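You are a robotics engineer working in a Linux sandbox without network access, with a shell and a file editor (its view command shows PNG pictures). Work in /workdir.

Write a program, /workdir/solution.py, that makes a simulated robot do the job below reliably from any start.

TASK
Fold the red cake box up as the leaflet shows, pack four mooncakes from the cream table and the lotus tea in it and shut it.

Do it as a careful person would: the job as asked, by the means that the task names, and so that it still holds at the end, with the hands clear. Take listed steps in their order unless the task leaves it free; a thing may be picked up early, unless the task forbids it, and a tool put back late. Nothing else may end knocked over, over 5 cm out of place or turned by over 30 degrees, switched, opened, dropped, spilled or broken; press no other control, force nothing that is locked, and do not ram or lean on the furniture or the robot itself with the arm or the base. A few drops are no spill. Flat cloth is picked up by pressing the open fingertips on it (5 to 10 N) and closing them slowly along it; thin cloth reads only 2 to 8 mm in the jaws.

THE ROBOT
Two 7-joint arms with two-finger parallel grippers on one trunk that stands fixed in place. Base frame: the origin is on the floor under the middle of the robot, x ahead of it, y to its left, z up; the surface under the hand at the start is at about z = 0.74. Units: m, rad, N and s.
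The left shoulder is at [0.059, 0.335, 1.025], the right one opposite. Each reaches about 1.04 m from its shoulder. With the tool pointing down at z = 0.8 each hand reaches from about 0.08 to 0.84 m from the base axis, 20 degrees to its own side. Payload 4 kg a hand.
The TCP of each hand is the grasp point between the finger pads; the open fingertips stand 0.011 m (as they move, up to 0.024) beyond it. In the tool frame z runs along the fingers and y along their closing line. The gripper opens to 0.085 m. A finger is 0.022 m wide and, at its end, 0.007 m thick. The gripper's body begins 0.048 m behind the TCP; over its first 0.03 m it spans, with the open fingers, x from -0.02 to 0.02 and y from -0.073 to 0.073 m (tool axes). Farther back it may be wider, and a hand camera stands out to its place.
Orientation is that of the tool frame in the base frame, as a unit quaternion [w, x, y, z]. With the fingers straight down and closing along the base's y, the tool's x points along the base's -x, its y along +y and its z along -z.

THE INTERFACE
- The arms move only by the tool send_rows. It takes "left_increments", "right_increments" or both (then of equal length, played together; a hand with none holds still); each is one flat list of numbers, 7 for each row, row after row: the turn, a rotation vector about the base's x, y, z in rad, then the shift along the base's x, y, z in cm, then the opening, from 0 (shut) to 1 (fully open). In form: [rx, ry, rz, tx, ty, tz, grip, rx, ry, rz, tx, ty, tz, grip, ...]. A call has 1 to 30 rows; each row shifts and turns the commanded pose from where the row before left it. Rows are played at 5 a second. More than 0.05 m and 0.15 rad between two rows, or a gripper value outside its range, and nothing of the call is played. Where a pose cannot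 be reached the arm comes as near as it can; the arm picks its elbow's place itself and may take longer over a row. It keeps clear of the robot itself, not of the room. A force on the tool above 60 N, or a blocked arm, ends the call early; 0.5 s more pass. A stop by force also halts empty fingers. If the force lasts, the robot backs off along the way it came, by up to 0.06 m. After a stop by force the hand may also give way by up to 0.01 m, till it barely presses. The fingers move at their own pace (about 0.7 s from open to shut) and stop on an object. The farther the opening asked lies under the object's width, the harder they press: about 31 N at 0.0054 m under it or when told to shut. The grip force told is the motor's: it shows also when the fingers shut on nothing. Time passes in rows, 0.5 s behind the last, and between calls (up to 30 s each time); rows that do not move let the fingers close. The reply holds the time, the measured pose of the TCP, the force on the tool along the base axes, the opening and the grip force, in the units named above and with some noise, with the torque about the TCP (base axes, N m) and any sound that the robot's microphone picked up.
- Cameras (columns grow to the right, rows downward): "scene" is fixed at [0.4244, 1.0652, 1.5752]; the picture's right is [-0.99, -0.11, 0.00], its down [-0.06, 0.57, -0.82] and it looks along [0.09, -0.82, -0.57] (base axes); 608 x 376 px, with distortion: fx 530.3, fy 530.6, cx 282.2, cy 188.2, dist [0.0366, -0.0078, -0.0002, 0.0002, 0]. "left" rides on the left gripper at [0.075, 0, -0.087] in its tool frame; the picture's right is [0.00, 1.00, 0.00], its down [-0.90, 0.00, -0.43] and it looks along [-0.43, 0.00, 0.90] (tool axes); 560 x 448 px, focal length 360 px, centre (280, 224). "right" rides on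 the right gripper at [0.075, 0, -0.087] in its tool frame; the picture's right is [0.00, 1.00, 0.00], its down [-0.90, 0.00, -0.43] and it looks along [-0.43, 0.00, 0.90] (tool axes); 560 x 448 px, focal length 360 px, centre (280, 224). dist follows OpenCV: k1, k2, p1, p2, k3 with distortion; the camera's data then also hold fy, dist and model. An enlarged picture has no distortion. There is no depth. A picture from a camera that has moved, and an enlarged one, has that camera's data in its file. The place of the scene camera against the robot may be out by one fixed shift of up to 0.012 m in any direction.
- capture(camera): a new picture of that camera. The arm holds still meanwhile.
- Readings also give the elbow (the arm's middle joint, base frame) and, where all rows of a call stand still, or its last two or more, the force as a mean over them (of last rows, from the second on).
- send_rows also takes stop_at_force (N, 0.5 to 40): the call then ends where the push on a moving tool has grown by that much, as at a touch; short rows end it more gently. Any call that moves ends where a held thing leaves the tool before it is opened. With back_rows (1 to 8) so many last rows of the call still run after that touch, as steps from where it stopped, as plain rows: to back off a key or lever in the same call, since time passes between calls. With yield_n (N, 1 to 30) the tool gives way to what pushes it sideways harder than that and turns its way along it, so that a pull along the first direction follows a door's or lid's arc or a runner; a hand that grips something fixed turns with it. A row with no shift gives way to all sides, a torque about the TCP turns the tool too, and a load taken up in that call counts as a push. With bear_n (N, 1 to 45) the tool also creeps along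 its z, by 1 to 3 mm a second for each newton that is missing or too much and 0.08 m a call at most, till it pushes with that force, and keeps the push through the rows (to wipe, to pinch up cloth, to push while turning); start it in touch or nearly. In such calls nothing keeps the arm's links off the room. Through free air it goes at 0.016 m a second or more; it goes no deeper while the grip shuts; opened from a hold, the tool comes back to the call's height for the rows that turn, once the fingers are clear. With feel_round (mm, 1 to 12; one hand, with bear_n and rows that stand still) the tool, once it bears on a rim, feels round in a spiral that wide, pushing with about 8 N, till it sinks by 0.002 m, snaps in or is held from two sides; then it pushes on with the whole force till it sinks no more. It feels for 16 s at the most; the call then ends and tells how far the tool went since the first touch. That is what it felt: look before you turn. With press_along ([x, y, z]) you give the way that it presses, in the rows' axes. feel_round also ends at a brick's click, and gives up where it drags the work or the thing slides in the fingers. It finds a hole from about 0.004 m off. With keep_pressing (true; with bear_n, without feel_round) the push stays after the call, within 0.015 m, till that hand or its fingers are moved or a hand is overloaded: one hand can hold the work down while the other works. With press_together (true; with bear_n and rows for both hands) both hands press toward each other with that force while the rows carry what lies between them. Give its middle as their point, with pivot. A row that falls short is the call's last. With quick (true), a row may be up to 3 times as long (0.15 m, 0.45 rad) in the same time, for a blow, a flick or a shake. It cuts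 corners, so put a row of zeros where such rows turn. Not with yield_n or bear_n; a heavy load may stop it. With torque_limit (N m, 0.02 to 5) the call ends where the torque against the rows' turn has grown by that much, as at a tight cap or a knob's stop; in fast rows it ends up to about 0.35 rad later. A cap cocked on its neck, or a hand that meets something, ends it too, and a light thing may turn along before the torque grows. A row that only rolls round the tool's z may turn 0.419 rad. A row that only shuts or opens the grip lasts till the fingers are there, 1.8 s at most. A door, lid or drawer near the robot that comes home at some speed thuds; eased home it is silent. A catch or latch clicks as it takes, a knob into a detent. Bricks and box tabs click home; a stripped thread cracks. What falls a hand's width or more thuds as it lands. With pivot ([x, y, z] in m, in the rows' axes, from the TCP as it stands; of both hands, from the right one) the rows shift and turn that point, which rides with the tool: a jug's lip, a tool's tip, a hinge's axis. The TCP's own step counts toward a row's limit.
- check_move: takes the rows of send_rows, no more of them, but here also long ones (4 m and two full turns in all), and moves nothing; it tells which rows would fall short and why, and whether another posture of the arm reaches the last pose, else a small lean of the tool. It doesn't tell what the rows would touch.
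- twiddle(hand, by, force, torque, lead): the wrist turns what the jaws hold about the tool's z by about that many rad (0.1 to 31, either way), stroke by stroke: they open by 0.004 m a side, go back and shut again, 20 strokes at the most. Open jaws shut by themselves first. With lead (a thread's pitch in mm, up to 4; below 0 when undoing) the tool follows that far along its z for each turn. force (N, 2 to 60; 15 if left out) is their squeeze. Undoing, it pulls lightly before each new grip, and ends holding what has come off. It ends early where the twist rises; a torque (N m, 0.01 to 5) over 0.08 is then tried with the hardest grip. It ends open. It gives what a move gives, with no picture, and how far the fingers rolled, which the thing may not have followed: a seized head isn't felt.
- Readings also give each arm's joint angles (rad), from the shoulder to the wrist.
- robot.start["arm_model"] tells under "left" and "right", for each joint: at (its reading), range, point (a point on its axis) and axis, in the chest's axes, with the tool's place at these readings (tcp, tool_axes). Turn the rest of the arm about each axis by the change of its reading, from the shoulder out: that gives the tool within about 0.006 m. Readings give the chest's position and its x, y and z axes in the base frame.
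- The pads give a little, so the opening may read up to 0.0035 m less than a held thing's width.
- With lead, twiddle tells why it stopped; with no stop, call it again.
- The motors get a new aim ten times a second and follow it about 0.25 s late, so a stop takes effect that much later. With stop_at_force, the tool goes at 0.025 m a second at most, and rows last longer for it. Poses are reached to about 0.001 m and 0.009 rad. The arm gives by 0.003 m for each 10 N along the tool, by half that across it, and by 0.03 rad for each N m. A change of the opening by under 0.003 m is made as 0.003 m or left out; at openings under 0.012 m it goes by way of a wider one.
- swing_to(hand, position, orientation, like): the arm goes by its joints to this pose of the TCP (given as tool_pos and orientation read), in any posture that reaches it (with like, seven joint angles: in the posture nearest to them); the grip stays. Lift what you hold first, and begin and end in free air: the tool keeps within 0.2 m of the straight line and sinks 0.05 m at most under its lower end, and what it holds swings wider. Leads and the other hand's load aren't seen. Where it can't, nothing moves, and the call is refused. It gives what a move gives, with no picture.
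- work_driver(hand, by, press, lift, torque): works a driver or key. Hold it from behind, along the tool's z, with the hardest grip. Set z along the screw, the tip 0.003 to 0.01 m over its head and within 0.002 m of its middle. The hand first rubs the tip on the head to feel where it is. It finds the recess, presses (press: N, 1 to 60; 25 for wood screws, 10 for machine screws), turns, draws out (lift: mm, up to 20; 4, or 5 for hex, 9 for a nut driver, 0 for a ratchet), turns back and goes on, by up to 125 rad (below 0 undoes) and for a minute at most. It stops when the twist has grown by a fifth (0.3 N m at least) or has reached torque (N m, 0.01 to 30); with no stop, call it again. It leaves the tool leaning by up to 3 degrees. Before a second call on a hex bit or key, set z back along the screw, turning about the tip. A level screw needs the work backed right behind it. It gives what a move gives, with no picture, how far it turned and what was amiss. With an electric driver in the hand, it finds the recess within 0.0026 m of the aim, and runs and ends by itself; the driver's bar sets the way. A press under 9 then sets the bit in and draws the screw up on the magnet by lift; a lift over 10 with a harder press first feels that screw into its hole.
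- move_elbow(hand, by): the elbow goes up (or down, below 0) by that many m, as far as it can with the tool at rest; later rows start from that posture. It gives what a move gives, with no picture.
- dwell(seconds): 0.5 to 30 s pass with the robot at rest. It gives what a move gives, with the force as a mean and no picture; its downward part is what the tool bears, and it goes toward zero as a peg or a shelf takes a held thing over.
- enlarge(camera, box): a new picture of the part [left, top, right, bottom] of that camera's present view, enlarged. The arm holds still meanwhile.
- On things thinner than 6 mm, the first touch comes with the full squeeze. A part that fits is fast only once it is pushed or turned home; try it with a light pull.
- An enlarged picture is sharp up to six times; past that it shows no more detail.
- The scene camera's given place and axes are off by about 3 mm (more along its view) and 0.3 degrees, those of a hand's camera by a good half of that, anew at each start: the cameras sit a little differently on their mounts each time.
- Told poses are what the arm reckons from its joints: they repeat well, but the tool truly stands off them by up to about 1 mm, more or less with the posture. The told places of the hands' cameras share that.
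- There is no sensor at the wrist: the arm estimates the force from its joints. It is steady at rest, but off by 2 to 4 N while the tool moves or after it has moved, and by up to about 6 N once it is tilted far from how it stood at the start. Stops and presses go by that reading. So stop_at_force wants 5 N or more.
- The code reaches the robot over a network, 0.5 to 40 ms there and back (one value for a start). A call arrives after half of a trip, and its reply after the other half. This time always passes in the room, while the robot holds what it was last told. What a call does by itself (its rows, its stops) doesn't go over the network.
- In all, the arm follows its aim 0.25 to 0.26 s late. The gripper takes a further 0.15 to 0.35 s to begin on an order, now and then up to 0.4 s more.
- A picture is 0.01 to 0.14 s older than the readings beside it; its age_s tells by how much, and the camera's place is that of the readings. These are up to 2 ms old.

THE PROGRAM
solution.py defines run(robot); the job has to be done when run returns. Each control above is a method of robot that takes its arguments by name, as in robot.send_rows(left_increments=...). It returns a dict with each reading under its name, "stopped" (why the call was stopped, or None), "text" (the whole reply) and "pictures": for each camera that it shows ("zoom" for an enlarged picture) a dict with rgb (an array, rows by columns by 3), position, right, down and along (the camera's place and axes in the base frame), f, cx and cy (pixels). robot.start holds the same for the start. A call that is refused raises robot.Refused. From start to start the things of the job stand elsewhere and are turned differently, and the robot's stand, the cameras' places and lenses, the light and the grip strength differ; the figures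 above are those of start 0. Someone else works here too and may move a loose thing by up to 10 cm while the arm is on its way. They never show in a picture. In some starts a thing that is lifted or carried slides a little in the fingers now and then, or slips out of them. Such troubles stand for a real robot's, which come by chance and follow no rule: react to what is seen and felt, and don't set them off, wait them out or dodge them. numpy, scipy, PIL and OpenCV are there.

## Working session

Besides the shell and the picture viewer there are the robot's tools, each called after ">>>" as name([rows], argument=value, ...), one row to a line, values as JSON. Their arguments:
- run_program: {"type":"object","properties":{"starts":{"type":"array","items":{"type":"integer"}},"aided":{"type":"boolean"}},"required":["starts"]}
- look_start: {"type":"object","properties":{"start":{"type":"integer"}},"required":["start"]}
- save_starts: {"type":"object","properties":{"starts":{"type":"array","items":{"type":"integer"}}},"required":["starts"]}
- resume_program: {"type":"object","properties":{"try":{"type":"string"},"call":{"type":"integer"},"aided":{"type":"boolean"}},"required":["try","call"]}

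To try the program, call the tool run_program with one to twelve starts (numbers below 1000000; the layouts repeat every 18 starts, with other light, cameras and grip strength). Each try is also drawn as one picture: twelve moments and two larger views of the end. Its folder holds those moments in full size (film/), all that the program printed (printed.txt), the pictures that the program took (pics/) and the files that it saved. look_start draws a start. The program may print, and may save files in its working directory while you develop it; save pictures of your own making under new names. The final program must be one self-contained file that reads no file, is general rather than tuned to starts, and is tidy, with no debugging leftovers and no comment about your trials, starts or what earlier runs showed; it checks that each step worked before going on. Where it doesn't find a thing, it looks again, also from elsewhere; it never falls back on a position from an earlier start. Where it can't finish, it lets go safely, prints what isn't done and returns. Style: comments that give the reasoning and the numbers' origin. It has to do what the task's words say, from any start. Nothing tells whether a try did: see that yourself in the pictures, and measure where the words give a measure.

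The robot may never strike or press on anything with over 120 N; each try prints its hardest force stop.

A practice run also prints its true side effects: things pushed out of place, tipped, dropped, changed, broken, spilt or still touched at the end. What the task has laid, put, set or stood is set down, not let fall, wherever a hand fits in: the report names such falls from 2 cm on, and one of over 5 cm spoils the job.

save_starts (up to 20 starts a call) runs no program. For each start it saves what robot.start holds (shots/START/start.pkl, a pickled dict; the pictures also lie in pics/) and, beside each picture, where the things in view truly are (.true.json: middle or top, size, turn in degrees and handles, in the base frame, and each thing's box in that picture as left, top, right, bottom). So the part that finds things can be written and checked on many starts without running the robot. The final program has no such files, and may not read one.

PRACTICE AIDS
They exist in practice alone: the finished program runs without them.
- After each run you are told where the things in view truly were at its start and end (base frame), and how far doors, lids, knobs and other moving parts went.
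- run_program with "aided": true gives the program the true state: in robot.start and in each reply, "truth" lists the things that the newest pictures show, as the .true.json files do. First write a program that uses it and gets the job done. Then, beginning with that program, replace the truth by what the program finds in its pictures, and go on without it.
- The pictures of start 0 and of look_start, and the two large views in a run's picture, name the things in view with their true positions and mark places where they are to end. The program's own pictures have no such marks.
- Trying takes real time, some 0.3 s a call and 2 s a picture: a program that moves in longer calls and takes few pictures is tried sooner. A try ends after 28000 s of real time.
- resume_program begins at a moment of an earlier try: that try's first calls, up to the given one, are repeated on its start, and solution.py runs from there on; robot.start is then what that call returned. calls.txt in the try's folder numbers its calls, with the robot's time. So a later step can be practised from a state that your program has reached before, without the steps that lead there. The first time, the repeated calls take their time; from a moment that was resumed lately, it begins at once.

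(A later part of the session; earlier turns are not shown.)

```bash
cd /workdir; ls; ls dev; cat tools/log.sh; cat dev/leave.py; cat src/60_fold.py
```

```text
dev
pics
runs
shots
solution.py
src
start0
tools
view
crease.py
e1.py
e2.py
e3.py
e4.py
final_a.py
final_b.py
final_c.py
final_d.py
flap.py
full.py
g1.py
g2.py
g3.py
g4.py
g5.py
g6.py
g7.py
hard.py
hook.py
kin.py
leave.py
lib0.py
lib1.py
m1.py
m2.py
m3.py
p1.py
p2.py
p3.py
s1.py
s2.py
s3.py
s4.py
s5.py
s6.py
s7.py
s8.py
s9.py
src_070
src_076
src_081
src_083
src_086
src_088
survey.py
t1.py
#!/bin/bash
# usage: log.sh [width] [grep -v pattern] [grep pattern]   (all starts of the newest try)
n=$(ls /workdir/runs | tail -1 | cut -d_ -f1); date +%T
for d in /workdir/runs/${n}_*; do echo "#### $(basename $d)"; grep -Ev "${2:-zzzz}" $d/log.txt | grep -E "${3:-.}" | cut -c1-${1:-170}; tail -3 $d/printed.txt 2>/dev/null | cut -c1-250; done
def run(robot):
    job=Job(Proxy(robot)); a=job.arms
    job.robot.capture(camera='scene'); job.robot.capture(camera='right'); b=job.robot.T['red cake box']
    a.frame=Frame(b['centre'][0]*1000,b['centre'][1]*1000,wrap(b['yaw']-180)); job.edge=a.frame.place[0]-180
    for h in HANDS: job.white[h]=None
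    job.angles.update({"near side":85,"far side":85,"near front ear":90,"far front ear":90})
    a.take_aim('right',-270,0); a.take_aim('left',180,0); job.pinned=('right',a.frame.to_base(a.tip('right')))
    say(job,'start'); peek(job)
    if STOP=='loose':
        a.move('right',moved(a.now('right'),z=45),pose(ASIDE[:3],-270,ASIDE[4:6])); a.travel({'right':ASIDE}); job.pinned=None
        say(job,'aside')
    job.attempt(leave_front); say(job,'left'); peek(job)
    job.angles.update({"wall top": 33, "inner wall": 35})
    job.look({"front wall": (-5, 95), "near side": (70, 95), "far side": (70, 95)}); say(job,'watch'); peek(job)
# ------------------------------------------------------------------------------------------------
# Folding. A crease springs back: held for some seconds at an angle, it keeps 0.68 of what lay over
# 16 degrees. So each panel is bent well past its place, and further if it then falls short.

KEEPS = 0.68
HOLD = 5.0                    # s


def ray(angle):
    return vec(cos(angle), sin(angle))


def behind(angle):
    """In a crease's plane, the normal of the outer face of a panel that stands at this angle."""
    return vec(sin(angle), -cos(angle))


HINGE = vec(0, CARD / 2)


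class Crease:
    """The upright plane across a crease on the table, in (u outward, z up), and a hand in it."""

    def __init__(self, arms, name, hand, yaw, through=(0, 0), lean=(0, 0)):
        self.arms, self.hand, self.yaw, self.lean = arms, hand, yaw, lean
        self.out, through = PANELS[name].out, vec(*through, 0)
        self.origin = through + self.out * ((PANELS[name].hinge - through) @ self.out)
        # The shut fingers' square corner that faces the crease. Where they lean along the crease,
        # one of the round tips stands a little lower than their middle.
        self.inner = vec(-FINGER * np.sign(tool(yaw)[:, 0] @ self.out), 0, 0)
        self.sag = ROUND * (1 - cos(np.hypot(*lean)) + sin(np.hypot(*lean)))

    def point(self, uz):
        return self.origin + self.out * uz[0] + UP * uz[1]

    def flat(self, vector):
        return vec(vector @ self.out, vector[2])

    def corner(self, uz):
        """The pose with the inner corner of the upright, shut fingers there."""
        return pose(self.point(uz) + UP * self.sag, self.yaw, self.lean, by=self.inner)

    def corner_now(self):
        return self.flat(self.arms.tip(self.hand, self.inner) - self.origin) - (0, self.sag)

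    def tips(self, uz, lean, gap):
        """With the jaws closing across the crease: the pose that has the point between the
        middles of the two round tips there, and leans outward by `lean`."""
        return pose(self.point(uz), self.yaw, self.out[:2] * lean, gap, by=(0, 0, -ROUND))

    def move(self, *path, **options):
        self.arms.move(self.hand, *path, **options)


def bite(job, crease, edge, newtons):
    """The finger stands on the table and presses its square corner on the card's cut edge. Returns
    how far the aim lies past the edge."""
    arms, hand = job.arms, crease.hand
    free = arms.force(hand)
    # Pushing toward the robot, the arm gives upward by some 4 as well.
    aim = vec(edge - 0.55 * newtons, -2 - 3.5 * (crease.out[0] > 0))
    crease.move(crease.corner((edge + 7, -2)), crease.corner((edge + 6, -2)), crease.corner(aim),
                step=5)
    for _ in range(5):
        push, load = crease.flat(arms.force(hand) - free)
        missing = newtons - (push - 0.4 * max(load, 0))
        if missing < 2:
            break
        aim -= min(0.7 * missing, 6), np.clip(0.4 * (3 - load), -2, 2)
        crease.move(crease.corner(aim), step=3)
    job.follow_pin()
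    felt = crease.corner_now()
    print('   bite', aim, felt, vec(push, load), arms.tip(OTHER[hand]), arms.force(OTHER[hand]))
    if missing > 5 or abs(felt[0] - edge) > 9:
        raise Trouble("the finger did not find the card's edge")
    # An edge that lies flat tells where the crease is better than the pictures did; the pad sinks
    # in by 0.5. A raised one lifts the finger.
    if felt[1] < 3:
        arms.frame = Frame(*arms.frame.to_base(crease.out * (felt[0] + 0.5 - edge))[:2],
                           arms.frame.heading)
    return edge - crease.flat(arms.now(hand)[:3] - crease.origin)[0] + FINGER


def beside_edge(crease, angle, length):
    """Where the finger waits to come down beside a panel's edge."""
    return crease.corner(length * ray(angle) + (8, 30))


def stand_up(job, crease, angle, length, newtons, top=95):
    """Takes a panel that stands at `angle` to `top`. The finger ends 12 under its edge."""
    def arc(past, angles):
        radii = length - np.interp(angles, (50, 90), (past, 12))
        return [crease.corner(HINGE + r * ray(a)) for r, a in zip(radii, angles)]

    past, edge = 12, length * ray(angle)
    job.arms.lower(crease.hand, crease.corner((edge[0] + 8, 6)))
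    if edge[1] < 8:
        # Card lies too flat for a finger to get under it, but its edge rises with the finger by
        # friction. It slips off the tip at some 20 degrees and stays a little raised; then a second
        # bite takes it well above the tip.
        past = bite(job, crease, edge[0], newtons)
        crease.move(*[crease.corner(length * ray(a) - (past, 0)) for a in range(3, 25, 3)], step=5)
        say(job, 'first', crease.hand)
        crease.move(crease.corner((length + 8, length * sin(20))), crease.corner((length + 8, 6)),
                    step=12)
    if edge[1] < 16 and angle < 16:                # a steeper panel rides up the finger by itself
        past = bite(job, crease, edge[0], newtons)
    crease.move(*arc(past, np.append(np.arange(6, top - 5, 6), top)), step=7)
    job.follow_pin()


def bend_over(job, crease, length, over):
    """Bends an upright panel on to the angle `over`, holds it there and lets it come back."""
    radius = length - 12

    def against(angle):
        return crease.corner(HINGE + radius * ray(angle) + CARD / 2 * behind(angle))

    # The arm's give costs about 7 degrees; where the finger truly is tells the panel's angle.
    aim = over + 4
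    crease.move(*map(against, np.linspace(100, aim, 8)), step=6)
    for _ in range(3):
        job.follow_pin()
        at = crease.corner_now() - HINGE
        angle = bearing(at) + np.degrees(np.arcsin(CARD / 2 / np.linalg.norm(at)))
        print('   over', over, 'aim %.0f is %.1f' % (aim, angle), at, job.arms.force(crease.hand), job.arms.frame.place)
        if abs(over - angle) > 25:
            raise Trouble("the panel did not give way")
        if angle > over - 1.5:
            break
        aim += over - angle + 1
        crease.move(against(aim), step=4)
    job.arms.wait(HOLD)
    rest = KEEPS * (over - 16) - 18
    crease.move(*map(against, np.linspace(over - 15, rest, 6)), moved(against(rest), z=45), step=15)


def on_flat(hand, x, y):
    """Where a hand pins flat card, leaning out of the other's way."""
    return fingertip((x, y, CARD), 270 * SIDE[hand], (0, 25 * SIDE[hand]))


ON_FRONT_WALL = fingertip((0, HALF_Y - WALL_TOP / 2, WALL + CARD), 180, (0, 8))
FIRM = 36                     # N on the pin against a bite of 15; the robot stops at 60


def lift_panel(job, name, top=95):
    """A side wall, a wing or the flap; returns its crease and length. The working hand's camera
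    faces the robot, so that it stays clear of the leaflet."""
    out, length, angle = PANELS[name].out, PANELS[name].length, job.angles[name]
    if name.endswith("side"):
        length += 1.5
        crease = Crease(job.arms, name, "left", 0, (0, 15), (0, 15))
        pin = on_flat("right", -50 * out[0], -12)
    elif name.endswith("wing"):
        crease = Crease(job.arms, name, "right", 0, (0, -242), (0, -15))
        pin = on_flat("left", -30 * out[0], -215)
    else:
        crease = Crease(job.arms, name, "right", -270)
        pin = on_flat("left", 0, -185)
    job.begin(crease.hand, beside_edge(crease, angle, length), pin, FIRM)
    # The flap has the longest crease and the least lever, so it needs a harder bite; and so does a
    # panel that has slipped off the finger before.
    newtons = min(15 + 2 * (name == "flap") + 3 * job.bites[name], 23)
    job.bites[name] += 1
    stand_up(job, crease, angle, length, newtons, top)
    return crease, length


def fold_panel(job, name, over):
    bend_over(job, *lift_panel(job, name), over)


def fold_ear(job, name, over):
    """An ear stands upright on its side wall, so a finger sweeps it round from behind."""
    arms, (side, end, _) = job.arms, name.split()
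    sx, sy = PANELS[side + " side"].out[0], PANELS[name].out[1]
    hand, pin = ("left", on_flat("right", 0, -55)) if end == "front" else ("right", ON_FRONT_WALL)
    hinge = vec(sx * (HALF_X + 25 * cos(job.angles[side + " side"])), PANELS[name].hinge[1], 22)

    def against(angle):
        along = vec(-sx * sin(angle), sy * cos(angle), 0)
        back = vec(sx * cos(angle), sy * sin(angle), 0)
        thickness = np.abs(back) @ (13, FINGER, 0)
        return pose(hinge + 40 * along + (thickness + CARD / 2) * back, 270 * SIDE[hand])

    # Bending the side over may have splayed its ears by some 30 degrees.
    ready = moved(against(-50), z=40)
    if job.pinned:
        arms.travel({hand: ready})
    else:
        job.begin(hand, ready, pin, 22)
    arms.lower(hand, against(-50))
    arms.move(hand, *map(against, np.linspace(-35, over, 17)), step=11)
    say(job, 'ear')
    arms.wait(HOLD)
    arms.move(hand, *map(against, over - vec(15, 30, 45, 60, 75)), moved(against(over - 75), z=50),
              step=17)


def bend(job, names, fold, over, wanted, also):
    """Folds these panels by `fold`, looks, and tries again with those that fall short of the
    angle `wanted` by more than 5 degrees. `also` names what else may have moved."""
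    over, todo = dict.fromkeys(names, over), names
    for _ in range(6):
        put_in_place(job)
        held = []                        # only a fold that ran to its end tells of the spring
        for name in todo:
            if not job.attempt(fold, name, over[name]):
                break
            held.append(name)
        job.look({**dict.fromkeys(names, (-5, 125)), **also})
        todo = [name for name in names if job.angles[name] < wanted - 5]
        if not todo:
            return
        for name in todo:
            if name in held and job.angles[name] > wanted - 25:
                over[name] = min(over[name] + (wanted - job.angles[name]) / KEEPS, 172)
    raise Trouble(f"the {todo[0]} does not stay up")


def fold_sides(job):
    for side in ("near", "far"):
        ears = {f"{side} {end} ear": (-45, 10) for end in ("front", "back")}
        bend(job, [side + " side"], fold_panel, 143, 83, ears)


def fold_ears(job, end):
    bend(job, [f"{side} {end} ear" for side in ("near", "far")], fold_ear, 158, 90,
         {"near side": (60, 100), "far side": (60, 100)})


def crease_front(job):
    """Stands the front wall up against the ears, and creases the inner wall over its top."""
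    crease = Crease(job.arms, "front wall", "left", 270)
    angle = job.angles["front wall"]
    job.begin("left", beside_edge(crease, angle, 100), on_flat("right", 0, -55), FIRM)
    # The strip is 100 long and jointed: it needs less lift than a side, and could buckle.
    stand_up(job, crease, angle, 100, 12)
    say(job, 'up')

    def on_inner_wall(angle):
        """34 from its root, the aim 5 beyond its face; `angle` counts from upright."""
        root = HINGE + (-2, WALL) + WALL_TOP * ray(90 + angle)
        return crease.corner(root + 34 * ray(90 + angle) - 3.5 * behind(90 + angle))

    crease.move(*map(on_inner_wall, (15, 30, 45, 60, 75, 82)), step=6)
    say(job, 'bent')
    job.arms.wait(HOLD)
    off = on_inner_wall(50)
    crease.move(on_inner_wall(70), off, moved(off, y=25, z=8), moved(off, y=55, z=15),
                moved(off, y=85, z=15), moved(off, y=85, z=45), step=14)


PINCH = (45, 0)               # off the middle, so that the other hand finds room on the wall
ASIDE = pose((-70, -90, 110), 0, (0, -10))     # where that hand can turn, well away from the first


def roll_front(job):
    """One open finger holds the front wall upright while the other takes the inner wall over and
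    down. Then the jaws shut on both walls, which brings the tabs over their slots."""
    arms = job.arms
    crease = Crease(arms, "front wall", "left", 180, PINCH)

    def astride(wall, inner):
        """Both tips on the card, with the front wall at `wall` and the inner one at `inner`."""
        clear = ROUND + CARD / 2
        root = HINGE + WALL * ray(wall) + WALL_TOP * ray(wall + min(inner - 12, 90))
        upper = root + 37 * ray(wall + inner) + clear * behind(wall + inner)
        lower = HINGE + min(35, upper[1] - HINGE[1]) * ray(wall) + clear * behind(wall)
        lean, span = 180 - bearing(upper - lower) % 360, np.linalg.norm(upper - lower)
        if lean > 55:                              # any flatter, and the hand meets the table
            lean, span = 55, 55
        middle = upper + ray(-lean) * span / 2 - 3 * ray(90 - lean)
        return crease.tips(middle, lean, span - 2 * ROUND)

    first = astride(35, 40)
    job.begin("left", moved(first, y=25, z=75), on_flat("right", 0, -55), FIRM)
    crease.move(moved(first, y=12), step=25)
    crease.move(first, *[astride(*w) for w in ((50, 45), (70, 48), (84, 52), (85, 60), (86, 70),
                                               (87, 80), (88, 90))], step=5, degrees=4)
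    say(job, 'roll1')
    job.follow_pin()
    crease.move(*[astride(90, inner) for inner in range(100, 151, 10)], step=5, degrees=4)
    say(job, 'roll2')
    lock_front(job)


def lock_front(job):
    """The left hand pinches both walls together, and the right presses on their top till the two
    tabs click home. Let go before that, the inner wall may spring out again."""
    arms = job.arms
    crease = Crease(arms, "front wall", "left", 180, PINCH)

    def jaws(gap, u=-WALL_TOP / 2):
        return [crease.tips((u, 13.5), 0, gap)] * 3

    if not job.pinned:
        job.begin("left", moved(jaws(50, -16)[0], z=65), on_flat("right", 0, -55), FIRM)
        arms.lower("left", jaws(50, -16)[0])
    # The inner wall's edge drags over the floor. Pulling outward helps the jaws past that, and
    # they then read the two walls' 10 mm.
    for u in range(-8, 25, 4):
        job.follow_pin()
        crease.move(*jaws(0, u))
        say(job, 'push%d' % u)
        if arms.gap("left") < 11.5:
            break
    else:
        raise Trouble("the inner wall did not come up to the front wall")
    crease.move(*jaws(0))
    job.pinned = None
    # The right hand turns its narrow side to the left one.
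    arms.move("right", arms.eased("right"), moved(arms.eased("right"), z=20),
              pose(ASIDE[:3], -270, ASIDE[4:6]))
    arms.travel({"right": ASIDE})
    # Till the tabs are home the top slopes outward, so it is pressed on its inner half.
    top = fingertip((-70, arms.tip("left")[1] - 2.5, WALL + CARD + 1), 0, (-16, -5))
    arms.move("right", moved(top, y=-110, z=50), moved(top, z=30))

    def seat(newtons):
        """A finger that slides off the top tries again, a little to the other side."""
        for _ in range(3):
            arms.press("right", top, newtons)
            say(job, 'seat%d' % newtons)
            slid = arms.tip("right") - top[:3]
            if slid[2] > -4.5:
                return
            arms.move("right", arms.eased("right"), moved(arms.eased("right"), z=12))
            top[1] -= 2 * np.sign(slid[1])

    for newtons in (22, 33, 44):
        seat(newtons)
        if arms.clicks < 2:                        # the pinch's friction may be holding them up
            crease.move(*jaws(13), *jaws(0))
        if arms.clicks >= 2:
            break
    # The tabs click 1 short of their seat. One more press, with the pinch eased, levels the top.
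    peek(job)
    crease.move(*jaws(14))
    seat(38)
    peek(job)
    arms.go({"left": jaws(30) + [moved(jaws(30)[0], z=60)],
             "right": [arms.now("right")] * 3 + [arms.eased("right")]})
    arms.move("right", moved(top, z=40), moved(top, y=-110, z=50), ASIDE)


def leave_front(job):
    """Where a step broke off astride the front wall, the sprung card clings even to open jaws and
    would go up with them. So the box is held down till they are over the unrolled strip's 100."""
    arms = job.arms
    if not job.pinned:
        lifted = arms.eased("right")
        arms.move("right", lifted, moved(lifted, z=ASIDE[2] - lifted[2]), ASIDE)
        arms.press("right", fingertip((ASIDE[0], -55, CARD), 0, ASIDE[4:6]), 22)
    free = moved(arms.eased("left"), gap=min(arms.gap("left") + 20, OPEN))
    arms.move("left", *[free] * 4, moved(free, z=110 - free[2]), step=15)


def fold_front(job):
    """Creased, the wall springs back to about 50 degrees. It stays up only once it is rolled."""
    job.arms.clicks = 0
    for _ in range(6):
        put_in_place(job)
        wall = job.angles["front wall"]
        step = crease_front if wall < 30 else roll_front if wall < 80 else lock_front
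        if not job.attempt(step) and job.arms.tip("left")[2] < 60:
            job.attempt(leave_front)
        job.angles.update({"wall top": 33, "inner wall": 35})
        job.look({"front wall": (-5, 95), "near side": (70, 95), "far side": (70, 95)})
        if job.angles["front wall"] < 30:
            job.angles.update({"wall top": 0, "inner wall": 0})
            job.look({"front wall": (-5, 27)})
        elif job.angles["front wall"] >= 80:
            job.angles.update({"front wall": 90, "wall top": 90, "inner wall": 90})
            if job.arms.clicks >= 2:
                return
    raise Trouble("the inner wall's tabs did not click home")


def crease_back_wall(job):
    """Flat card can't be pinched, so the flap is tipped up as a handle. By it the right hand swings
    the lid up till the back wall stands against its ears. The wall would not stay there, and the
    wings need the table under them, so the lid is then laid down again."""
    arms = job.arms
    flap, length = lift_panel(job, "flap", top=60)
    arms.wait(HOLD)
    flap.move(flap.corner((length + 10, 30)), flap.corner((length + 10, 90)), step=15)
    say(job, 'tab'); peek(job)
    arms.move("left", arms.eased("left"), moved(arms.eased("left"), z=110))
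    flap, back = (Crease(arms, name, "right", -180) for name in ("flap", "back wall"))

    def swung(lid):
        """The flap is straightened on the way, which keeps the hand from leaning over the other
        one. Aiming 3 too far pulls with about 11 N, which keeps the lid in line with the wall."""
        end = HINGE + (WALL + LID + 3 * sin(lid)) * ray(lid)
        return back.tips(end + 24 * ray(52 + 0.45 * lid), 38 - 0.45 * lid, 0)

    mouth = flap.tips((26, 19), 38, 34)
    outside = flap.tips(vec(26, 19) + 50 * ray(52), 38, 34)
    job.begin("right", moved(outside, z=40), on_flat("left", 0, -15), 27)
    flap.move(outside, mouth, flap.tips((20, 21), 38, 20), *[swung(0)] * 4, step=12)
    say(job, 'grip'); peek(job)
    if not 1.5 < arms.gap("right") < 6:
        raise Trouble("the jaws missed the flap")
    flap.move(*map(swung, np.linspace(0, 100, 11)), step=15)
    say(job, 'top'); peek(job)
    arms.wait(HOLD)
    if not 1.5 < arms.gap("right") < 6:
        raise Trouble("the flap slipped out of the jaws")
    flap.move(*map(swung, np.linspace(100, 0, 11)), step=15)
    say(job, 'flat'); peek(job)
    arms.wait(HOLD)
    flap.move(*[flap.tips((20, 21), 38, 20)] * 3, outside, moved(outside, y=-20, z=50), step=12)
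    say(job, 'free'); peek(job)


def fold_back_wall(job):
    for _ in range(6):
        put_in_place(job)
        done = job.attempt(crease_back_wall)
        job.look({"back wall": (-5, 70), "flap": (-5, 70)})
        if done:
            return
    raise Trouble("the back wall could not be swung up")


def fold_lid_flaps(job):
    """The wings end just past upright, so that they drop inside the walls. The flap is left at 69:
    its spring against the front wall is all that holds the lid shut."""
    for name, over, wanted in (("near wing", 160, 94), ("far wing", 160, 94), ("flap", 116, 69)):
        bend(job, [name], fold_panel, over, wanted, {"back wall": (-5, 45)})


def swing_back_wall(job):
    """Opens the box for packing: the right hand takes the near wing, and by it swings lid and back
    wall up again, as one plate."""
    arms, hinge = job.arms, PANELS["back wall"].hinge
    start = job.angles["back wall"]

    def on_wing(angle, gap=0, back=0):
        # The hand turns a little less than the back wall, as it would lie on the box otherwise.
        # The lid lags by as much, which is within what its crease springs back from.
        at = hinge + turn((1, 0, 0), -angle) @ (vec(-100, -184.5, 19) - hinge)
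        return pose(at, -90, (0, -38 + 0.8 * angle), gap, by=(0, 0, back))

    job.begin("right", moved(on_wing(start, 32, 38), z=30), fingertip((60, 20, CARD), 90, (0, 20)),
              27)
    arms.move("right", on_wing(start, 32, 38), on_wing(start, 32), *[on_wing(start)] * 4, step=15)
    say(job, 'grip')
    if not 1.5 < arms.gap("right") < 6:
        raise Trouble("the jaws missed the wing")
    arms.move("right", *map(on_wing, np.linspace(start, 88, 10)), step=10)
    say(job, 'top')
    arms.wait(HOLD)
    arms.move("right", *map(on_wing, (80, 70, 60, 52)), *[on_wing(52, 32)] * 3,
              on_wing(52, 32, 45), step=12)


def raise_back(job):
    """The back wall stays at some 36 degrees, high enough for fingers to get under the lid."""
    for _ in range(4):
        job.attempt(swing_back_wall)
        job.look({"back wall": (-5, 70)})
        if job.angles["back wall"] > 28:
            return
    raise Trouble("the back wall does not stay up")
```

```bash
cd /workdir; sed -n 108,132p runs/088_start429/calls.txt | cut -c1-200; cat src/40_arms.py src/50_job.py
```

```text
108 202.1 s send_rows
109 206.5 s send_rows
110 210.9 s send_rows
111 214.8 s send_rows
112 216.4 s send_rows
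113 217.5 s send_rows
114 218.6 s send_rows
115 219.7 s send_rows
116 221.3 s send_rows
117 223.0 s send_rows
118 224.1 s send_rows
119 225.2 s send_rows
120 226.3 s send_rows
121 227.4 s send_rows
122 229.2 s send_rows
123 230.3 s send_rows
124 232.7 s send_rows
125 232.8 s capture
126 232.8 s capture
127 235.4 s send_rows
128 238.5 s send_rows
129 238.5 s capture
130 238.6 s capture
131 243.5 s send_rows
132 244.2 s send_rows
# ------------------------------------------------------------------------------------------------
# Moving. A pose is (x, y, z, yaw, lean x, lean y, gap): the point between the fingertips, the turn
# about the vertical, how far and which way the wrist leans out from over the tips, and the jaws'
# opening. With yaw 0 the jaws close along y and the camera is on the robot's side of the hand.

SHOULDER = {"left": vec(59, 335, 1025), "right": vec(59, -335, 1025)}
WRIST = 309.0           # behind the TCP, and
ARM = 724.0             # the most from shoulder to wrist, less a reserve: both from arm_model
OPEN = 85.0
FINGER = 11.0           # half the fingers' width, where they end square
ROUND = 3.5             # across their thickness they end round, with this radius


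def tool(yaw, lean=(0, 0)):
    return turn((-lean[1], lean[0], 0), 1) @ spin(yaw) @ np.diag([-1.0, 1.0, -1.0])


def pose(at, yaw, lean=(0, 0), gap=0.0, by=(0, 0, 0)):
    """The pose that puts the point `by` (tool axes, from between the tips) at `at`."""
    return np.r_[np.asarray(at, float) - tool(yaw, lean) @ by, yaw, lean, gap]


def moved(p, x=0, y=0, z=0, gap=None):
    return np.r_[p[:3] + (x, y, z), p[3:6], p[6] if gap is None else gap]


def finger_length(gap):
    """The fingers swing on links, so the tips stand 11 (open) to 24 (shut) beyond the TCP."""
    return np.sqrt(57.5 ** 2 - (gap / 2 - 5.5) ** 2) - 33


def tcp(p):
    axes = tool(p[3], p[4:6])
    return p[:3] - axes[:, 2] * finger_length(p[6]), axes


def within_reach(hand, p):
    """The base-frame pose, with a yaw that the last joint allows, and leant toward the shoulder as
    far as the arm needs to get there."""
    p = p.copy()
    p[3] = SIDE[hand] * np.clip(SIDE[hand] * p[3], -20, 283)
    for _ in range(4):
        point, axes = tcp(p)
        arm = point - WRIST * axes[:, 2] - SHOULDER[hand]
        excess = np.linalg.norm(arm) - ARM
        if excess > 0:
            p[4:6] -= arm[:2] / np.linalg.norm(arm[:2]) * np.degrees(excess / WRIST)
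    return p


class Arms:
    """Moves the hands through poses given in `frame`, and tells their readings in it."""

    def __init__(self, robot):
        self.robot, self.state, self.frame = robot, robot.start, Frame()
        self.clicks = 0
        self.aim = {}                              # the commanded poses, in the base frame
        for hand in HANDS:
            self.take_aim(hand, 135 * SIDE[hand], np.clip(self.gap(hand), 0, OPEN))

    def call(self, control, **arguments):
        try:
            self.state = getattr(self.robot, control)(**arguments)
        except self.robot.Refused as refusal:
            raise Trouble(f"{control} was refused: {refusal}") from refusal
        self.clicks += sum(line.count("click") for line in self.state["text"].splitlines()
                           if line.startswith("heard"))

    def wait(self, seconds):
        self.call("dwell", seconds=seconds)

    def gap(self, hand):
        return self.state[hand + "_finger_gap"] * 1000

    def squeeze(self, hand):
        return self.state[hand + "_finger_force"]

    def holds(self, hand):
        """Empty jaws read 0.1 N unless they are shut on each other."""
        return self.squeeze(hand) > 1.5 and self.gap(hand) > 1.5

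    def force(self, hand):
        return np.array(self.state[hand + "_force"]) @ self.frame.axes

    def measured(self, hand, gap):
        w, x, y, z = self.state[hand + "_orientation"]
        axes = Rotation.from_quat([x, y, z, w]).as_matrix()
        point = np.array(self.state[hand + "_tool_pos"]) * 1000
        return point + axes[:, 2] * finger_length(gap), axes

    def tip(self, hand, by=(0, 0, 0)):
        """Where a point of the fingers is. The arm is springy: under load this is not the aim."""
        point, axes = self.measured(hand, self.gap(hand))
        return self.frame.from_base(point + axes @ by)

    def take_aim(self, hand, yaw_near, gap):
        """Makes the measured pose the commanded one, as the robot does after a stop."""
        point, axes = self.measured(hand, gap)
        back = -axes[:, 2]
        lean = back[:2] / np.sinc(np.arccos(min(back[2], 1)) / np.pi) * 180 / np.pi
        yaw = bearing(turn((lean[1], -lean[0], 0), 1) @ -axes[:, 0])
        self.aim[hand] = np.r_[point, yaw_near + wrap(yaw - yaw_near), lean, gap]

    def to_base(self, p):
        f = self.frame
        return np.r_[f.to_base(p[:3]), p[3] + f.heading, f.axes[:2, :2] @ p[4:6], p[6]]

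    def now(self, hand):
        f, p = self.frame, self.aim[hand]
        return np.r_[f.from_base(p[:3]), p[3] - f.heading, p[4:6] @ f.axes[:2, :2], p[6]]

    def eased(self, hand):
        """The pose just above where the hand truly is. A pressing hand aims deep and to one side,
        and lifted from there it would drag the card along."""
        p = self.now(hand)
        return np.r_[self.frame.from_base(self.measured(hand, p[6])[0]) + 2 * UP, p[3:]]

    def rows(self, paths, step, degrees):
        """The hands' paths cut into rows of at most so many mm and degrees, played together."""
        count = max(len(path) for path in paths.values())
        paths = {hand: np.array([self.aim[hand]] + path + path[-1:] * (count - len(path)))
                 for hand, path in paths.items()}
        rows = {hand: [] for hand in paths}
        for k in range(count):
            legs = [path[k + 1] - path[k] for path in paths.values()]
            cuts = max(max(np.linalg.norm(leg[:3]) / step,
                           (abs(leg[3]) + np.hypot(*leg[4:6])) / degrees) for leg in legs)
            cuts = max(int(np.ceil(cuts - 1e-6)), 1)
            for (hand, path), leg in zip(paths.items(), legs):
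                rows[hand] += [within_reach(hand, path[k] + leg * (j + 1) / cuts)
                               for j in range(cuts)]
        return rows

    def increments(self, hand, rows):
        numbers = []
        for p in rows:
            (start, start_axes), (end, end_axes) = tcp(self.aim[hand]), tcp(p)
            numbers += [*Rotation.from_matrix(end_axes @ start_axes.T).as_rotvec(),
                        *(end - start) / 10, np.clip(p[6] / OPEN, 0, 1)]
            self.aim[hand] = p
        return [float(n) for n in numbers]

    def go(self, paths, step=35, degrees=7.5, **options):
        """Takes the hands through their lists of poses. Raises Trouble where the robot stops."""
        rows = self.rows({hand: [within_reach(hand, self.to_base(p)) for p in path]
                          for hand, path in paths.items()}, step, degrees)
        for _ in range(12):
            left_over = len(next(iter(rows.values())))
            if left_over == 0:
                return
            count = int(np.ceil(left_over / np.ceil(left_over / 30)))
            self.call("send_rows", **options,
                      **{hand + "_increments": self.increments(hand, path[:count])
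                         for hand, path in rows.items()})
            why = self.state["stopped"]
            if not why and "out of reach" not in self.state["text"]:
                rows = {hand: path[count:] for hand, path in rows.items()}
                continue
            row = re.search(r"row (\d+)", why or self.state["text"])
            row = min(int(row[1]), count) - 1 if row else count - 1
            rest = {hand: rows[hand][row:] if hand in rows else [self.aim[hand]] for hand in HANDS}
            for hand in HANDS if why else rows:
                self.take_aim(hand, rest[hand][0][3], rest[hand][0][6])
            if "held thing left" not in (why or ""):
                raise Trouble(why or "a pose was out of reach")
            # Card that slides off a finger, or a grip that eases, counts as a lost load too, so the
            # steps check their loads themselves. The stop takes the pressure off both hands.
            rows = self.rows(rest, step, degrees)
        raise Trouble("the move was stopped again and again")

    def move(self, hand, *path, **options):
        self.go({hand: list(path)}, **options)

    def travel(self, goals):
        """Through free air, in long rows, to one pose for each hand."""
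        self.go({hand: [p] for hand, p in goals.items()}, step=50, degrees=20, quick=True)
        # Increments add up, so an error that a stop left behind would stay. Here it is taken out.
        off = [hand for hand, p in goals.items() if np.linalg.norm(self.tip(hand) - p[:3]) > 2.5]
        if off:
            print('   off', [(h, self.tip(h) - goals[h][:3]) for h in off])
            for hand in off:
                self.take_aim(hand, self.aim[hand][3], goals[hand][6])
            self.go({hand: [goals[hand]] for hand in off})

    def change_posture(self, hand, p, joints):
        """Swings the arm to the pose, in the posture nearest to these joint angles."""
        p = within_reach(hand, self.to_base(p))
        point, axes = tcp(p)
        self.call("swing_to", hand=hand, position=(point / 1000).tolist(),
                  orientation=np.roll(Rotation.from_matrix(axes).as_quat(), 1).tolist(),
                  like=np.radians(joints).tolist())
        self.take_aim(hand, p[3], self.aim[hand][6])

    def lower(self, hand, p):
        """Down to a pose that should be in free air; meeting something on the way is Trouble."""
        self.move(hand, p, stop_at_force=10)

    def press(self, hand, p, newtons):
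        """From above the pose `p`, where the fingers touch, presses straight down."""
        self.lower(hand, moved(p, z=6))
        free = self.force(hand)
        aim = moved(p, z=-0.45 * newtons)
        self.move(hand, p, aim, step=5)
        # The arm gives about 0.65 mm per N, and pushes sideways as it does; both are corrected.
        for _ in range(4):
            missing = UP * newtons - (self.force(hand) - free)
            if np.abs(missing).max() < 3.5:
                break
            aim = moved(aim, *np.clip(-missing * (0.4, 0.4, 0.65), -12, 12))
            aim[2] = max(aim[2], p[2] - 32)        # some 40 off its aim, an arm counts as blocked
            self.move(hand, aim, step=6)


def fingertip(at, yaw, lean=(0, 0)):
    """The pose with the shut fingers' lowest point at `at`."""
    slope = tool(yaw, lean)[2, 0]
    return pose(at, yaw, lean, by=(-FINGER * np.sign(slope) * (abs(slope) > 0.1), 0, 0))


# ------------------------------------------------------------------------------------------------
# Keeping track of the box.

# Either arm's joints with the hand over the table and the elbow up and out; the arms are mirrored.
EASY_JOINTS = (-17, 31, -47, 83, 23, 76, 148)
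# Between steps each hand waits over its half of the card, its camera outward. From there it sees
# 330 of the card's length past its fingers and 650 across, so together they see all of it.
WATCH = {"left": pose((0, 95, 295), 270), "right": pose((0, -255, 295), -270)}
WATCH_JOINTS = (42, 35, 50, 72, -25, 90, -90)
# From where the hands look the table over, 370 above it: x, y to the hand's own side, and lean.
LOOKOUTS = [(420, 240, 0), (620, 240, -20), (340, 400, 0), (540, 420, -15)]


class Job:
    """The robot, and what is known of the box: its frame and the angles of its creases."""

    def __init__(self, robot):
        self.robot, self.arms = robot, Arms(robot)
        self.white = dict.fromkeys(HANDS)
        self.angles = dict.fromkeys(PANELS, 0.0)
        self.camera_error = np.zeros((2, 2))       # of each hand where it watches
        self.edge = None                 # x of the table's front edge
        self.bites = dict.fromkeys(PANELS, 0)      # how often each panel has been taken by its edge
        self.items = []                  # cakes and tea as last seen
        self.pinned = None               # the hand that holds the card down, its pose and its tip

    def view(self, hand):
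        picture = self.robot.capture(camera=hand)["pictures"][hand]
        view = View(picture, self.white[hand], self.arms.gap(hand) < 5)
        self.white[hand] = view.white
        return view

    def local(self, at):
        """A place on the table, from the base frame to the box's."""
        return self.arms.frame.from_base([*at[:2], TABLE])[:2]

    def floor_at(self, at):
        return CARD * np.all(np.abs(self.local(at)) < (HALF_X, HALF_Y))

    def note_items(self, view, within=(-np.inf, np.inf)):
        """Finds the cakes and tea between these Y, and keeps them in mind instead of older
        sightings; a glimpse of a part does not replace one."""
        seen = [item for item in find_items(view, self.floor_at)
                if within[0] < self.local(item.at)[1] < within[1]]
        for new in seen:
            others = [old for old in self.items if np.linalg.norm(old.at - new.at) > 35]
            if new.whole or len(others) == len(self.items):
                self.items = others + [new]
        return seen

    def stand_back(self):
        """Both hands go straight up, clear of the walls, and on to where they watch."""
        arms = self.arms
        for hand in HANDS:
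            if arms.holds(hand):                   # a step broke off in a grip on the card
                arms.move(hand, *[moved(arms.now(hand), gap=min(arms.gap(hand) + 20, OPEN))] * 4)
        self.pinned = None
        paths = {hand: [arms.eased(hand)] for hand in HANDS}
        if min(path[0][2] for path in paths.values()) < 70:
            arms.go({hand: [p, moved(p, z=max(75 - p[2], 0))] for hand, (p,) in paths.items()})
        # An arm that does not get there has wound itself up against a joint's end. One whose wrist
        # has passed through its straight position would do so in the next step.
        try:
            arms.travel(WATCH)
            wound = [hand for hand in HANDS if arms.state[hand + "_joint angles"][5] < 0]
        except Trouble:
            wound = HANDS
        for hand in wound:
            print('   WOUND', hand)
            arms.change_posture(hand, WATCH[hand], WATCH_JOINTS)

    def look(self, unknown):
        """Finds the box again, and the angles of the creases in `unknown` within their ranges."""
        def fit_angles():
            for name, (low, high) in unknown.items():
                self.angles[name] = fit.angle(frame, self.angles, name, low, high)

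        def move_cameras(errors):
            for view, error in zip(self.views, errors):
                view.eye[:2] -= error

        for _ in range(2):
            self.stand_back()
            self.views = [self.view(hand) for hand in HANDS]
            fit, frame = CardFit(self.views), self.arms.frame
            move_cameras(self.camera_error @ frame.axes[:2, :2].T)
            for step in (16, 2, 1):
                fit_angles()
                frame = fit.place(frame, self.angles, step)
                # Each camera sits 2 mm or so off its told place, which would read as 2 degrees on
                # a wall. While the card lies flat, it shows by how much they differ.
                if not unknown and not any(self.angles.values()):
                    errors = fit.disagreement(frame, self.angles)
                    move_cameras(errors)
                    self.camera_error += errors @ self.arms.frame.axes[:2, :2]
            fit_angles()
            shift, self.arms.frame = frame.place - self.arms.frame.place, frame
            # Far from where it was expected, the box was seen only in part.
            if np.hypot(*shift[:2]) < 40 and abs(shift[2]) < 10:
                break
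        if self.angles["lid"] < 10:
            # The box's floor is in full view, so what is not seen on it now is not there. Beyond
            # the back wall's crease, walls and lid may hide things from either hand.
            self.items = [item for item in self.items if not self.floor_at(item.at)]
            self.note_items(self.views[0], (-HALF_Y, np.inf))
            self.note_items(self.views[1], (-np.inf, -HALF_Y))

    def attempt(self, step, *arguments):
        """A step that goes wrong only says so: the look after it tells what is left to do."""
        try:
            step(self, *arguments)
            return True
        except Trouble as trouble:
            print(f"Trouble in {step.__name__}: {trouble}")
            return False

    def above(self, p):
        """30 over a pose on the card, or over the lid where that has sprung up from the table."""
        slope = np.tan(np.radians(np.clip(self.angles["back wall"], 0, 45)))
        return moved(p, z=30 + max(-HALF_Y - p[1], 0) * slope)

    def begin(self, hand, ready, pin, newtons):
        """Brings a hand to the pose `ready`, and the other to hold the card down at `pin`. The card
        slides on the table under 0.4 of the force that it is held with."""
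        arms, other = self.arms, OTHER[hand]
        arms.travel({hand: ready, other: self.above(pin)})
        self.pinned = other, arms.frame.to_base(pin[:3])
        arms.press(other, pin, newtons)
        self.pinned = other, arms.frame.to_base(arms.tip(other))

    def follow_pin(self):
        """The pinning finger goes along with the card, and so tells how far that has slid."""
        hand, before = self.pinned
        now = self.arms.frame.to_base(self.arms.tip(hand))
        self.arms.frame = Frame(*self.arms.frame.place + np.r_[(now - before)[:2], 0])
        self.pinned = hand, now


def find_blank(job):
    """Looks the table over from high up: for its edge, the blank, and what lies about."""
    arms = job.arms
    for hand in HANDS:
        if np.abs(np.degrees(arms.state[hand + "_joint angles"]) - EASY_JOINTS).max() > 50:
            print('   POSTURE', hand)
            arms.change_posture(hand, pose((450, 250 * SIDE[hand], 345), 0, gap=OPEN), EASY_JOINTS)
    views = []
    for x, y, lean in LOOKOUTS:
        arms.go({hand: [pose((x, y * SIDE[hand], 370), 0, (lean, 0))] for hand in HANDS})
        views += [job.view(hand) for hand in HANDS]
        if len(views) < 4:
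            continue
        job.edge = table_edge(views[:2]) or table_edge(views[2:])
        for pair in zip(views[::2], views[1::2]):
            fit = CardFit(pair)
            arms.frame = fit.search()
            print('   blank', arms.frame.place, fit.quality(arms.frame, {}))
            # Where the blank is found, over nine tenths of its drawing are red.
            if job.edge and fit.quality(arms.frame, {}) > 0.8:
                for view in views:
                    job.note_items(view)
                return
    raise Trouble("the blank or the table's edge was not found")


# Where a hand comes down beside each panel to fold it; the near side mirrors the far one.
LANDINGS = [("front wall", 0, 222), ("front wall", 45, 225), ("flap", 0, -373)] + [
    (f"{side} {name}", sx * x, y) for side, sx in (("far", 1), ("near", -1)) for name, x, y in
    (("side", 190, 15), ("front ear", 165, 115), ("back ear", 165, -115), ("wing", 178, -248))]


def better_place(job, patience):
    """Where the card is best worked on, or None if that is not better by `patience` than where it
    lies: square to the robot, as near as the table's edge leaves room for a finger, with room for
    the hand beside the panels that are still to fold, and with nothing in the way there."""
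    corners = [points[:, :2] for points, _ in card_shape(job.angles).values()]
    outline = np.vstack([np.linspace(a, b, 6) for c in corners
                         for a, b in zip(c, np.roll(c, 1, axis=0))])
    landings = np.reshape([at for name, *at in LANDINGS if job.angles[name] < 60], (-1, 2))
    things = np.reshape([[*item.at, TABLE] for item in job.items], (-1, 3))
    start = job.arms.frame.place

    def room(points, place):
        """Between these points and the nearest thing; 12 is as good as more."""
        local = Frame(*place).from_base(things)[:, None, :2]
        return np.linalg.norm(local - points, axis=2).min(initial=42) - 30

    def merit(place):
        # The far side is in easy reach of both hands with the floor's middle near y = 40.
        return 3 * room(landings, place) - 0.2 * (place[0] - job.edge) - 0.05 * abs(place[1] - 40)

    def worth(place):
        way = min(room(outline, start + (place - start) * k / 4) for k in (1, 2, 3, 4))
        return merit(place) + 1.5 * (way - 12)

    best = max((vec(job.edge + x, y, 0) for x in (180, 190, 200) for y in range(-60, 171, 10)),
               key=worth)
    in_place = 170 < start[0] - job.edge < 215 and abs(start[2]) < 5
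    return None if in_place and merit(start) > worth(best) - patience else Frame(*best)


def slide(job, goal):
    """Slides the card with a finger near each of its ends. They grip only a little better than the
    table does (0.6 against 0.4), so to turn it they need all the lever that there is."""
    arms, start = job.arms, job.arms.frame
    ends = {"left": 163 if job.angles["front wall"] < 8 else 35,
            "right": -316 if job.angles["flap"] < 8 else -265}
    spots = {hand: fingertip((0, y, CARD), 270 * SIDE[hand], (0, 8 * SIDE[hand]))
             for hand, y in ends.items()}
    arms.travel({hand: job.above(p) for hand, p in spots.items()})
    for hand in HANDS:
        arms.press(hand, spots[hand], 14)
    held = {hand: arms.now(hand) for hand in HANDS}
    for share in (1 / 3, 2 / 3, 1):
        arms.frame = Frame(*start.place + (goal.place - start.place) * share)
        aims = {}
        for hand, p in held.items():
            # The arm's give leaves the card some 6 behind the aim.
            way = p[:3] - goal.from_base(start.to_base(p[:3]))
            aims[hand] = [moved(p, *way * 6 / max(np.linalg.norm(way), 6))]
        arms.go(aims, step=14)
    say(job, 'slid')


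def put_in_place(job, patience=15):
    """Slides the box to where it is worked on, if it has left that place or a cake is near."""
    for _ in range(5):
        goal = better_place(job, patience)
        if goal is None:
            break
        print('   goal', goal.place)
        job.attempt(slide, goal)
        job.look({})


def lay_out(job):
    find_blank(job)
    job.look({})
    put_in_place(job, patience=5)
```

>>> resume_program(try="088_start429", call=121, aided=true)

```text
start 429: the program ran to its end; ended at 235 s after 11 calls; force stops 0; side effects: none; picture: runs/089_start429/film.png
truly, at the start (base frame, m): red cake box middle [0.485, 0.026, 0.741], turned 167.0 degrees; mooncake middle [0.574, -0.369, 0.753], turned -9.0 degrees; red cake box inside top [0.484, 0.024, 0.743], turned 167.0 degrees; mooncake middle [0.485, 0.33, 0.753], turned -94.0 degrees; mooncake middle [0.62, 0.336, 0.753], turned -96.0 degrees; mooncake middle [0.406, -0.37, 0.753], turned -49.0 degrees; lotus tea middle [0.694, -0.192, 0.754], turned 121.0 degrees; red cake box inner wall middle [0.522, 0.186, 0.741], turned to -0.0 degrees (shut 90.0, open 0.0); red cake box wall top middle [0.516, 0.16, 0.741], turned to -0.0 degrees (shut 90.0, open 0.0); red cake box front wall middle [0.51, 0.133, 0.741], turned to -0.0 degrees (shut 90.0, open 0.0); red cake box right front ear middle [0.383, 0.165, 0.741], turned to -0.0 degrees (shut 90.0, open 0.0); red cake box left lid wing middle [0.552, -0.216, 0.741], turned to 0.0 degrees (shut 90.0, open 0.0); red cake box lid middle [0.435, -0.185, 0.741], turned to 0.0 degrees (shut 90.0, open 0.0); red cake box lid flap middle [0.412, -0.283, 0.741], turned to 0.0 degrees (shut 90.0, open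 0.0); red cake box left front ear middle [0.637, 0.105, 0.741], turned to -0.0 degrees (shut 90.0, open 0.0); red cake box back wall middle [0.459, -0.082, 0.741], turned to -0.0 degrees (shut 90.0, open 0.0)
truly, at the end (base frame, m): red cake box middle [0.49, 0.013, 0.742], turned -178.0 degrees; mooncake middle [0.574, -0.369, 0.753], turned -9.0 degrees; red cake box inside top [0.49, 0.011, 0.743], turned -178.0 degrees; mooncake middle [0.485, 0.33, 0.753], turned -94.0 degrees; mooncake middle [0.62, 0.336, 0.753], turned -96.0 degrees; mooncake middle [0.406, -0.37, 0.753], turned -49.0 degrees; lotus tea middle [0.694, -0.192, 0.754], turned 121.0 degrees; red cake box inner wall middle [0.487, 0.104, 0.797], turned to 55.4 degrees (shut 90.0, open 0.0); red cake box wall top middle [0.486, 0.126, 0.784], turned to 47.1 degrees (shut 90.0, open 0.0); red cake box front wall middle [0.486, 0.113, 0.761], turned to 54.8 degrees (shut 90.0, open 0.0); red cake box left front ear middle [0.567, 0.1, 0.768], turned to 88.5 degrees (shut 90.0, open 0.0); red cake box right front ear middle [0.407, 0.094, 0.769], turned to 88.1 degrees (shut 90.0, open 0.0); red cake box lid middle [0.498, -0.203, 0.742], turned to -0.1 degrees (shut 90.0, open 0.0); red cake box left side middle [0.599, 0.017, 0.766], turned to 83.9 degrees (shut 90.0, open 0.0); red cake box lid flap middle [0.501, -0.304, 0.742], turned to 0.0 degrees (shut 90.0, open 0.0); red cake box right side middle [0.381, 0.009, 0.766], turned to 83.3 degrees (shut 90.0, open 0.0)
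truly, parts that move: red cake box inner wall turns from 90 (shut) to 0 (open) degrees: -0 at the start, -0.3 to 96 on the way, 55.4 at the end; red cake box wall top turns from 90 (shut) to 0 (open) degrees: -0 at the start, -0.3 to 82.4 on the way, 47.1 at the end; red cake box front wall turns from 90 (shut) to 0 (open) degrees: -0 at the start, -0 to 96.9 on the way, 54.8 at the end; red cake box right front ear turns from 90 (shut) to 0 (open) degrees: -0 at the start, -19.1 to 151.8 on the way, 88.1 at the end; red cake box left lid wing turns from 90 (shut) to 0 (open) degrees: 0 at the start, 0 to 0 on the way, 0 at the end; red cake box lid turns from 90 (shut) to 0 (open) degrees: 0 at the start, -0.1 to 0 on the way, -0.1 at the end; red cake box lid flap turns from 90 (shut) to 0 (open) degrees: 0 at the start, 0 to 0 on the way, 0 at the end; red cake box left front ear turns from 90 (shut) to 0 (open) degrees: -0 at the start, -20.2 to 154.2 on the way, 88.5 at the end
```

```bash
cd /workdir; tools/log.sh 260; cat runs/089_start429/calls.txt | tail -15; ls runs/089_start429/pics | tail -20; cat runs/089_start429/printed.txt | tail -20 | cut -c1-300
```

```text
01:11:34
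#### 089_start429
  start   #2 l [49.4 81.7 26.9] F[ -1.7 -26.2  22.7] g13.7/30 r [  2.3 -46.2   6.8] F[ 3.5  5.6 34.5] g0.0/20
   peek #3 [0. 0.] (0, 0) fw=89 wt=75 iw=96 bw=0 fs=89 ffe=90 fbe=-7 ns=89 nbe=-6
  left    #4 l [ 48.3 106.4  93.3] F[ 1.   0.7 -0.8] g33.9/0 r [  0.9 -43.5   7.1] F[ 1.5  7.5 35.5] g0.0/20
   peek #5 [-3.  4.] (2, 0) fw=55 wt=47 iw=56 bw=0 fs=84 ffe=88 fbe=-7 ns=83 nbe=-6
   off [('left', array([ -1.5,  24.3, -16.9])), ('right', array([ -6.8,  -6. , -22. ]))]
look #10 t=235 p6 [494.2  13.    1.6] err[ 4.2  0.  -0.4] fw=58/55 (wt 47) (iw 55) fs=87/84 ns=78/83
  watch   #10 l [  5.   94.2 295.5] F[0.9 1.2 1.1] g0.0/24 r [  -4.3 -254.2  295.8] F[ 1.1  0.1 -0.8] g0.0/24
   peek #11 [-4.2  0.1] (0, 0) fw=55 wt=47 iw=55 l=-0 f=0 fs=84 ffe=88 ns=83 nfe=88
118 224.1 s send_rows
119 225.2 s send_rows
120 226.3 s send_rows
121 227.4 s send_rows
122 227.5 s capture
123 227.5 s capture
124 227.5 s capture
125 230.1 s send_rows
126 230.1 s capture
127 231.2 s send_rows
128 233.9 s send_rows
129 234.6 s send_rows
130 234.6 s capture
131 234.7 s capture
132 235.5 s capture
150_scene.json
150_scene.png
151_right.json
151_right.png
152_scene.json
152_scene.png
154_scene.json
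154_scene.png
158_left.json
158_left.png
159_right.json
159_right.png
160_scene.json
160_scene.png
```

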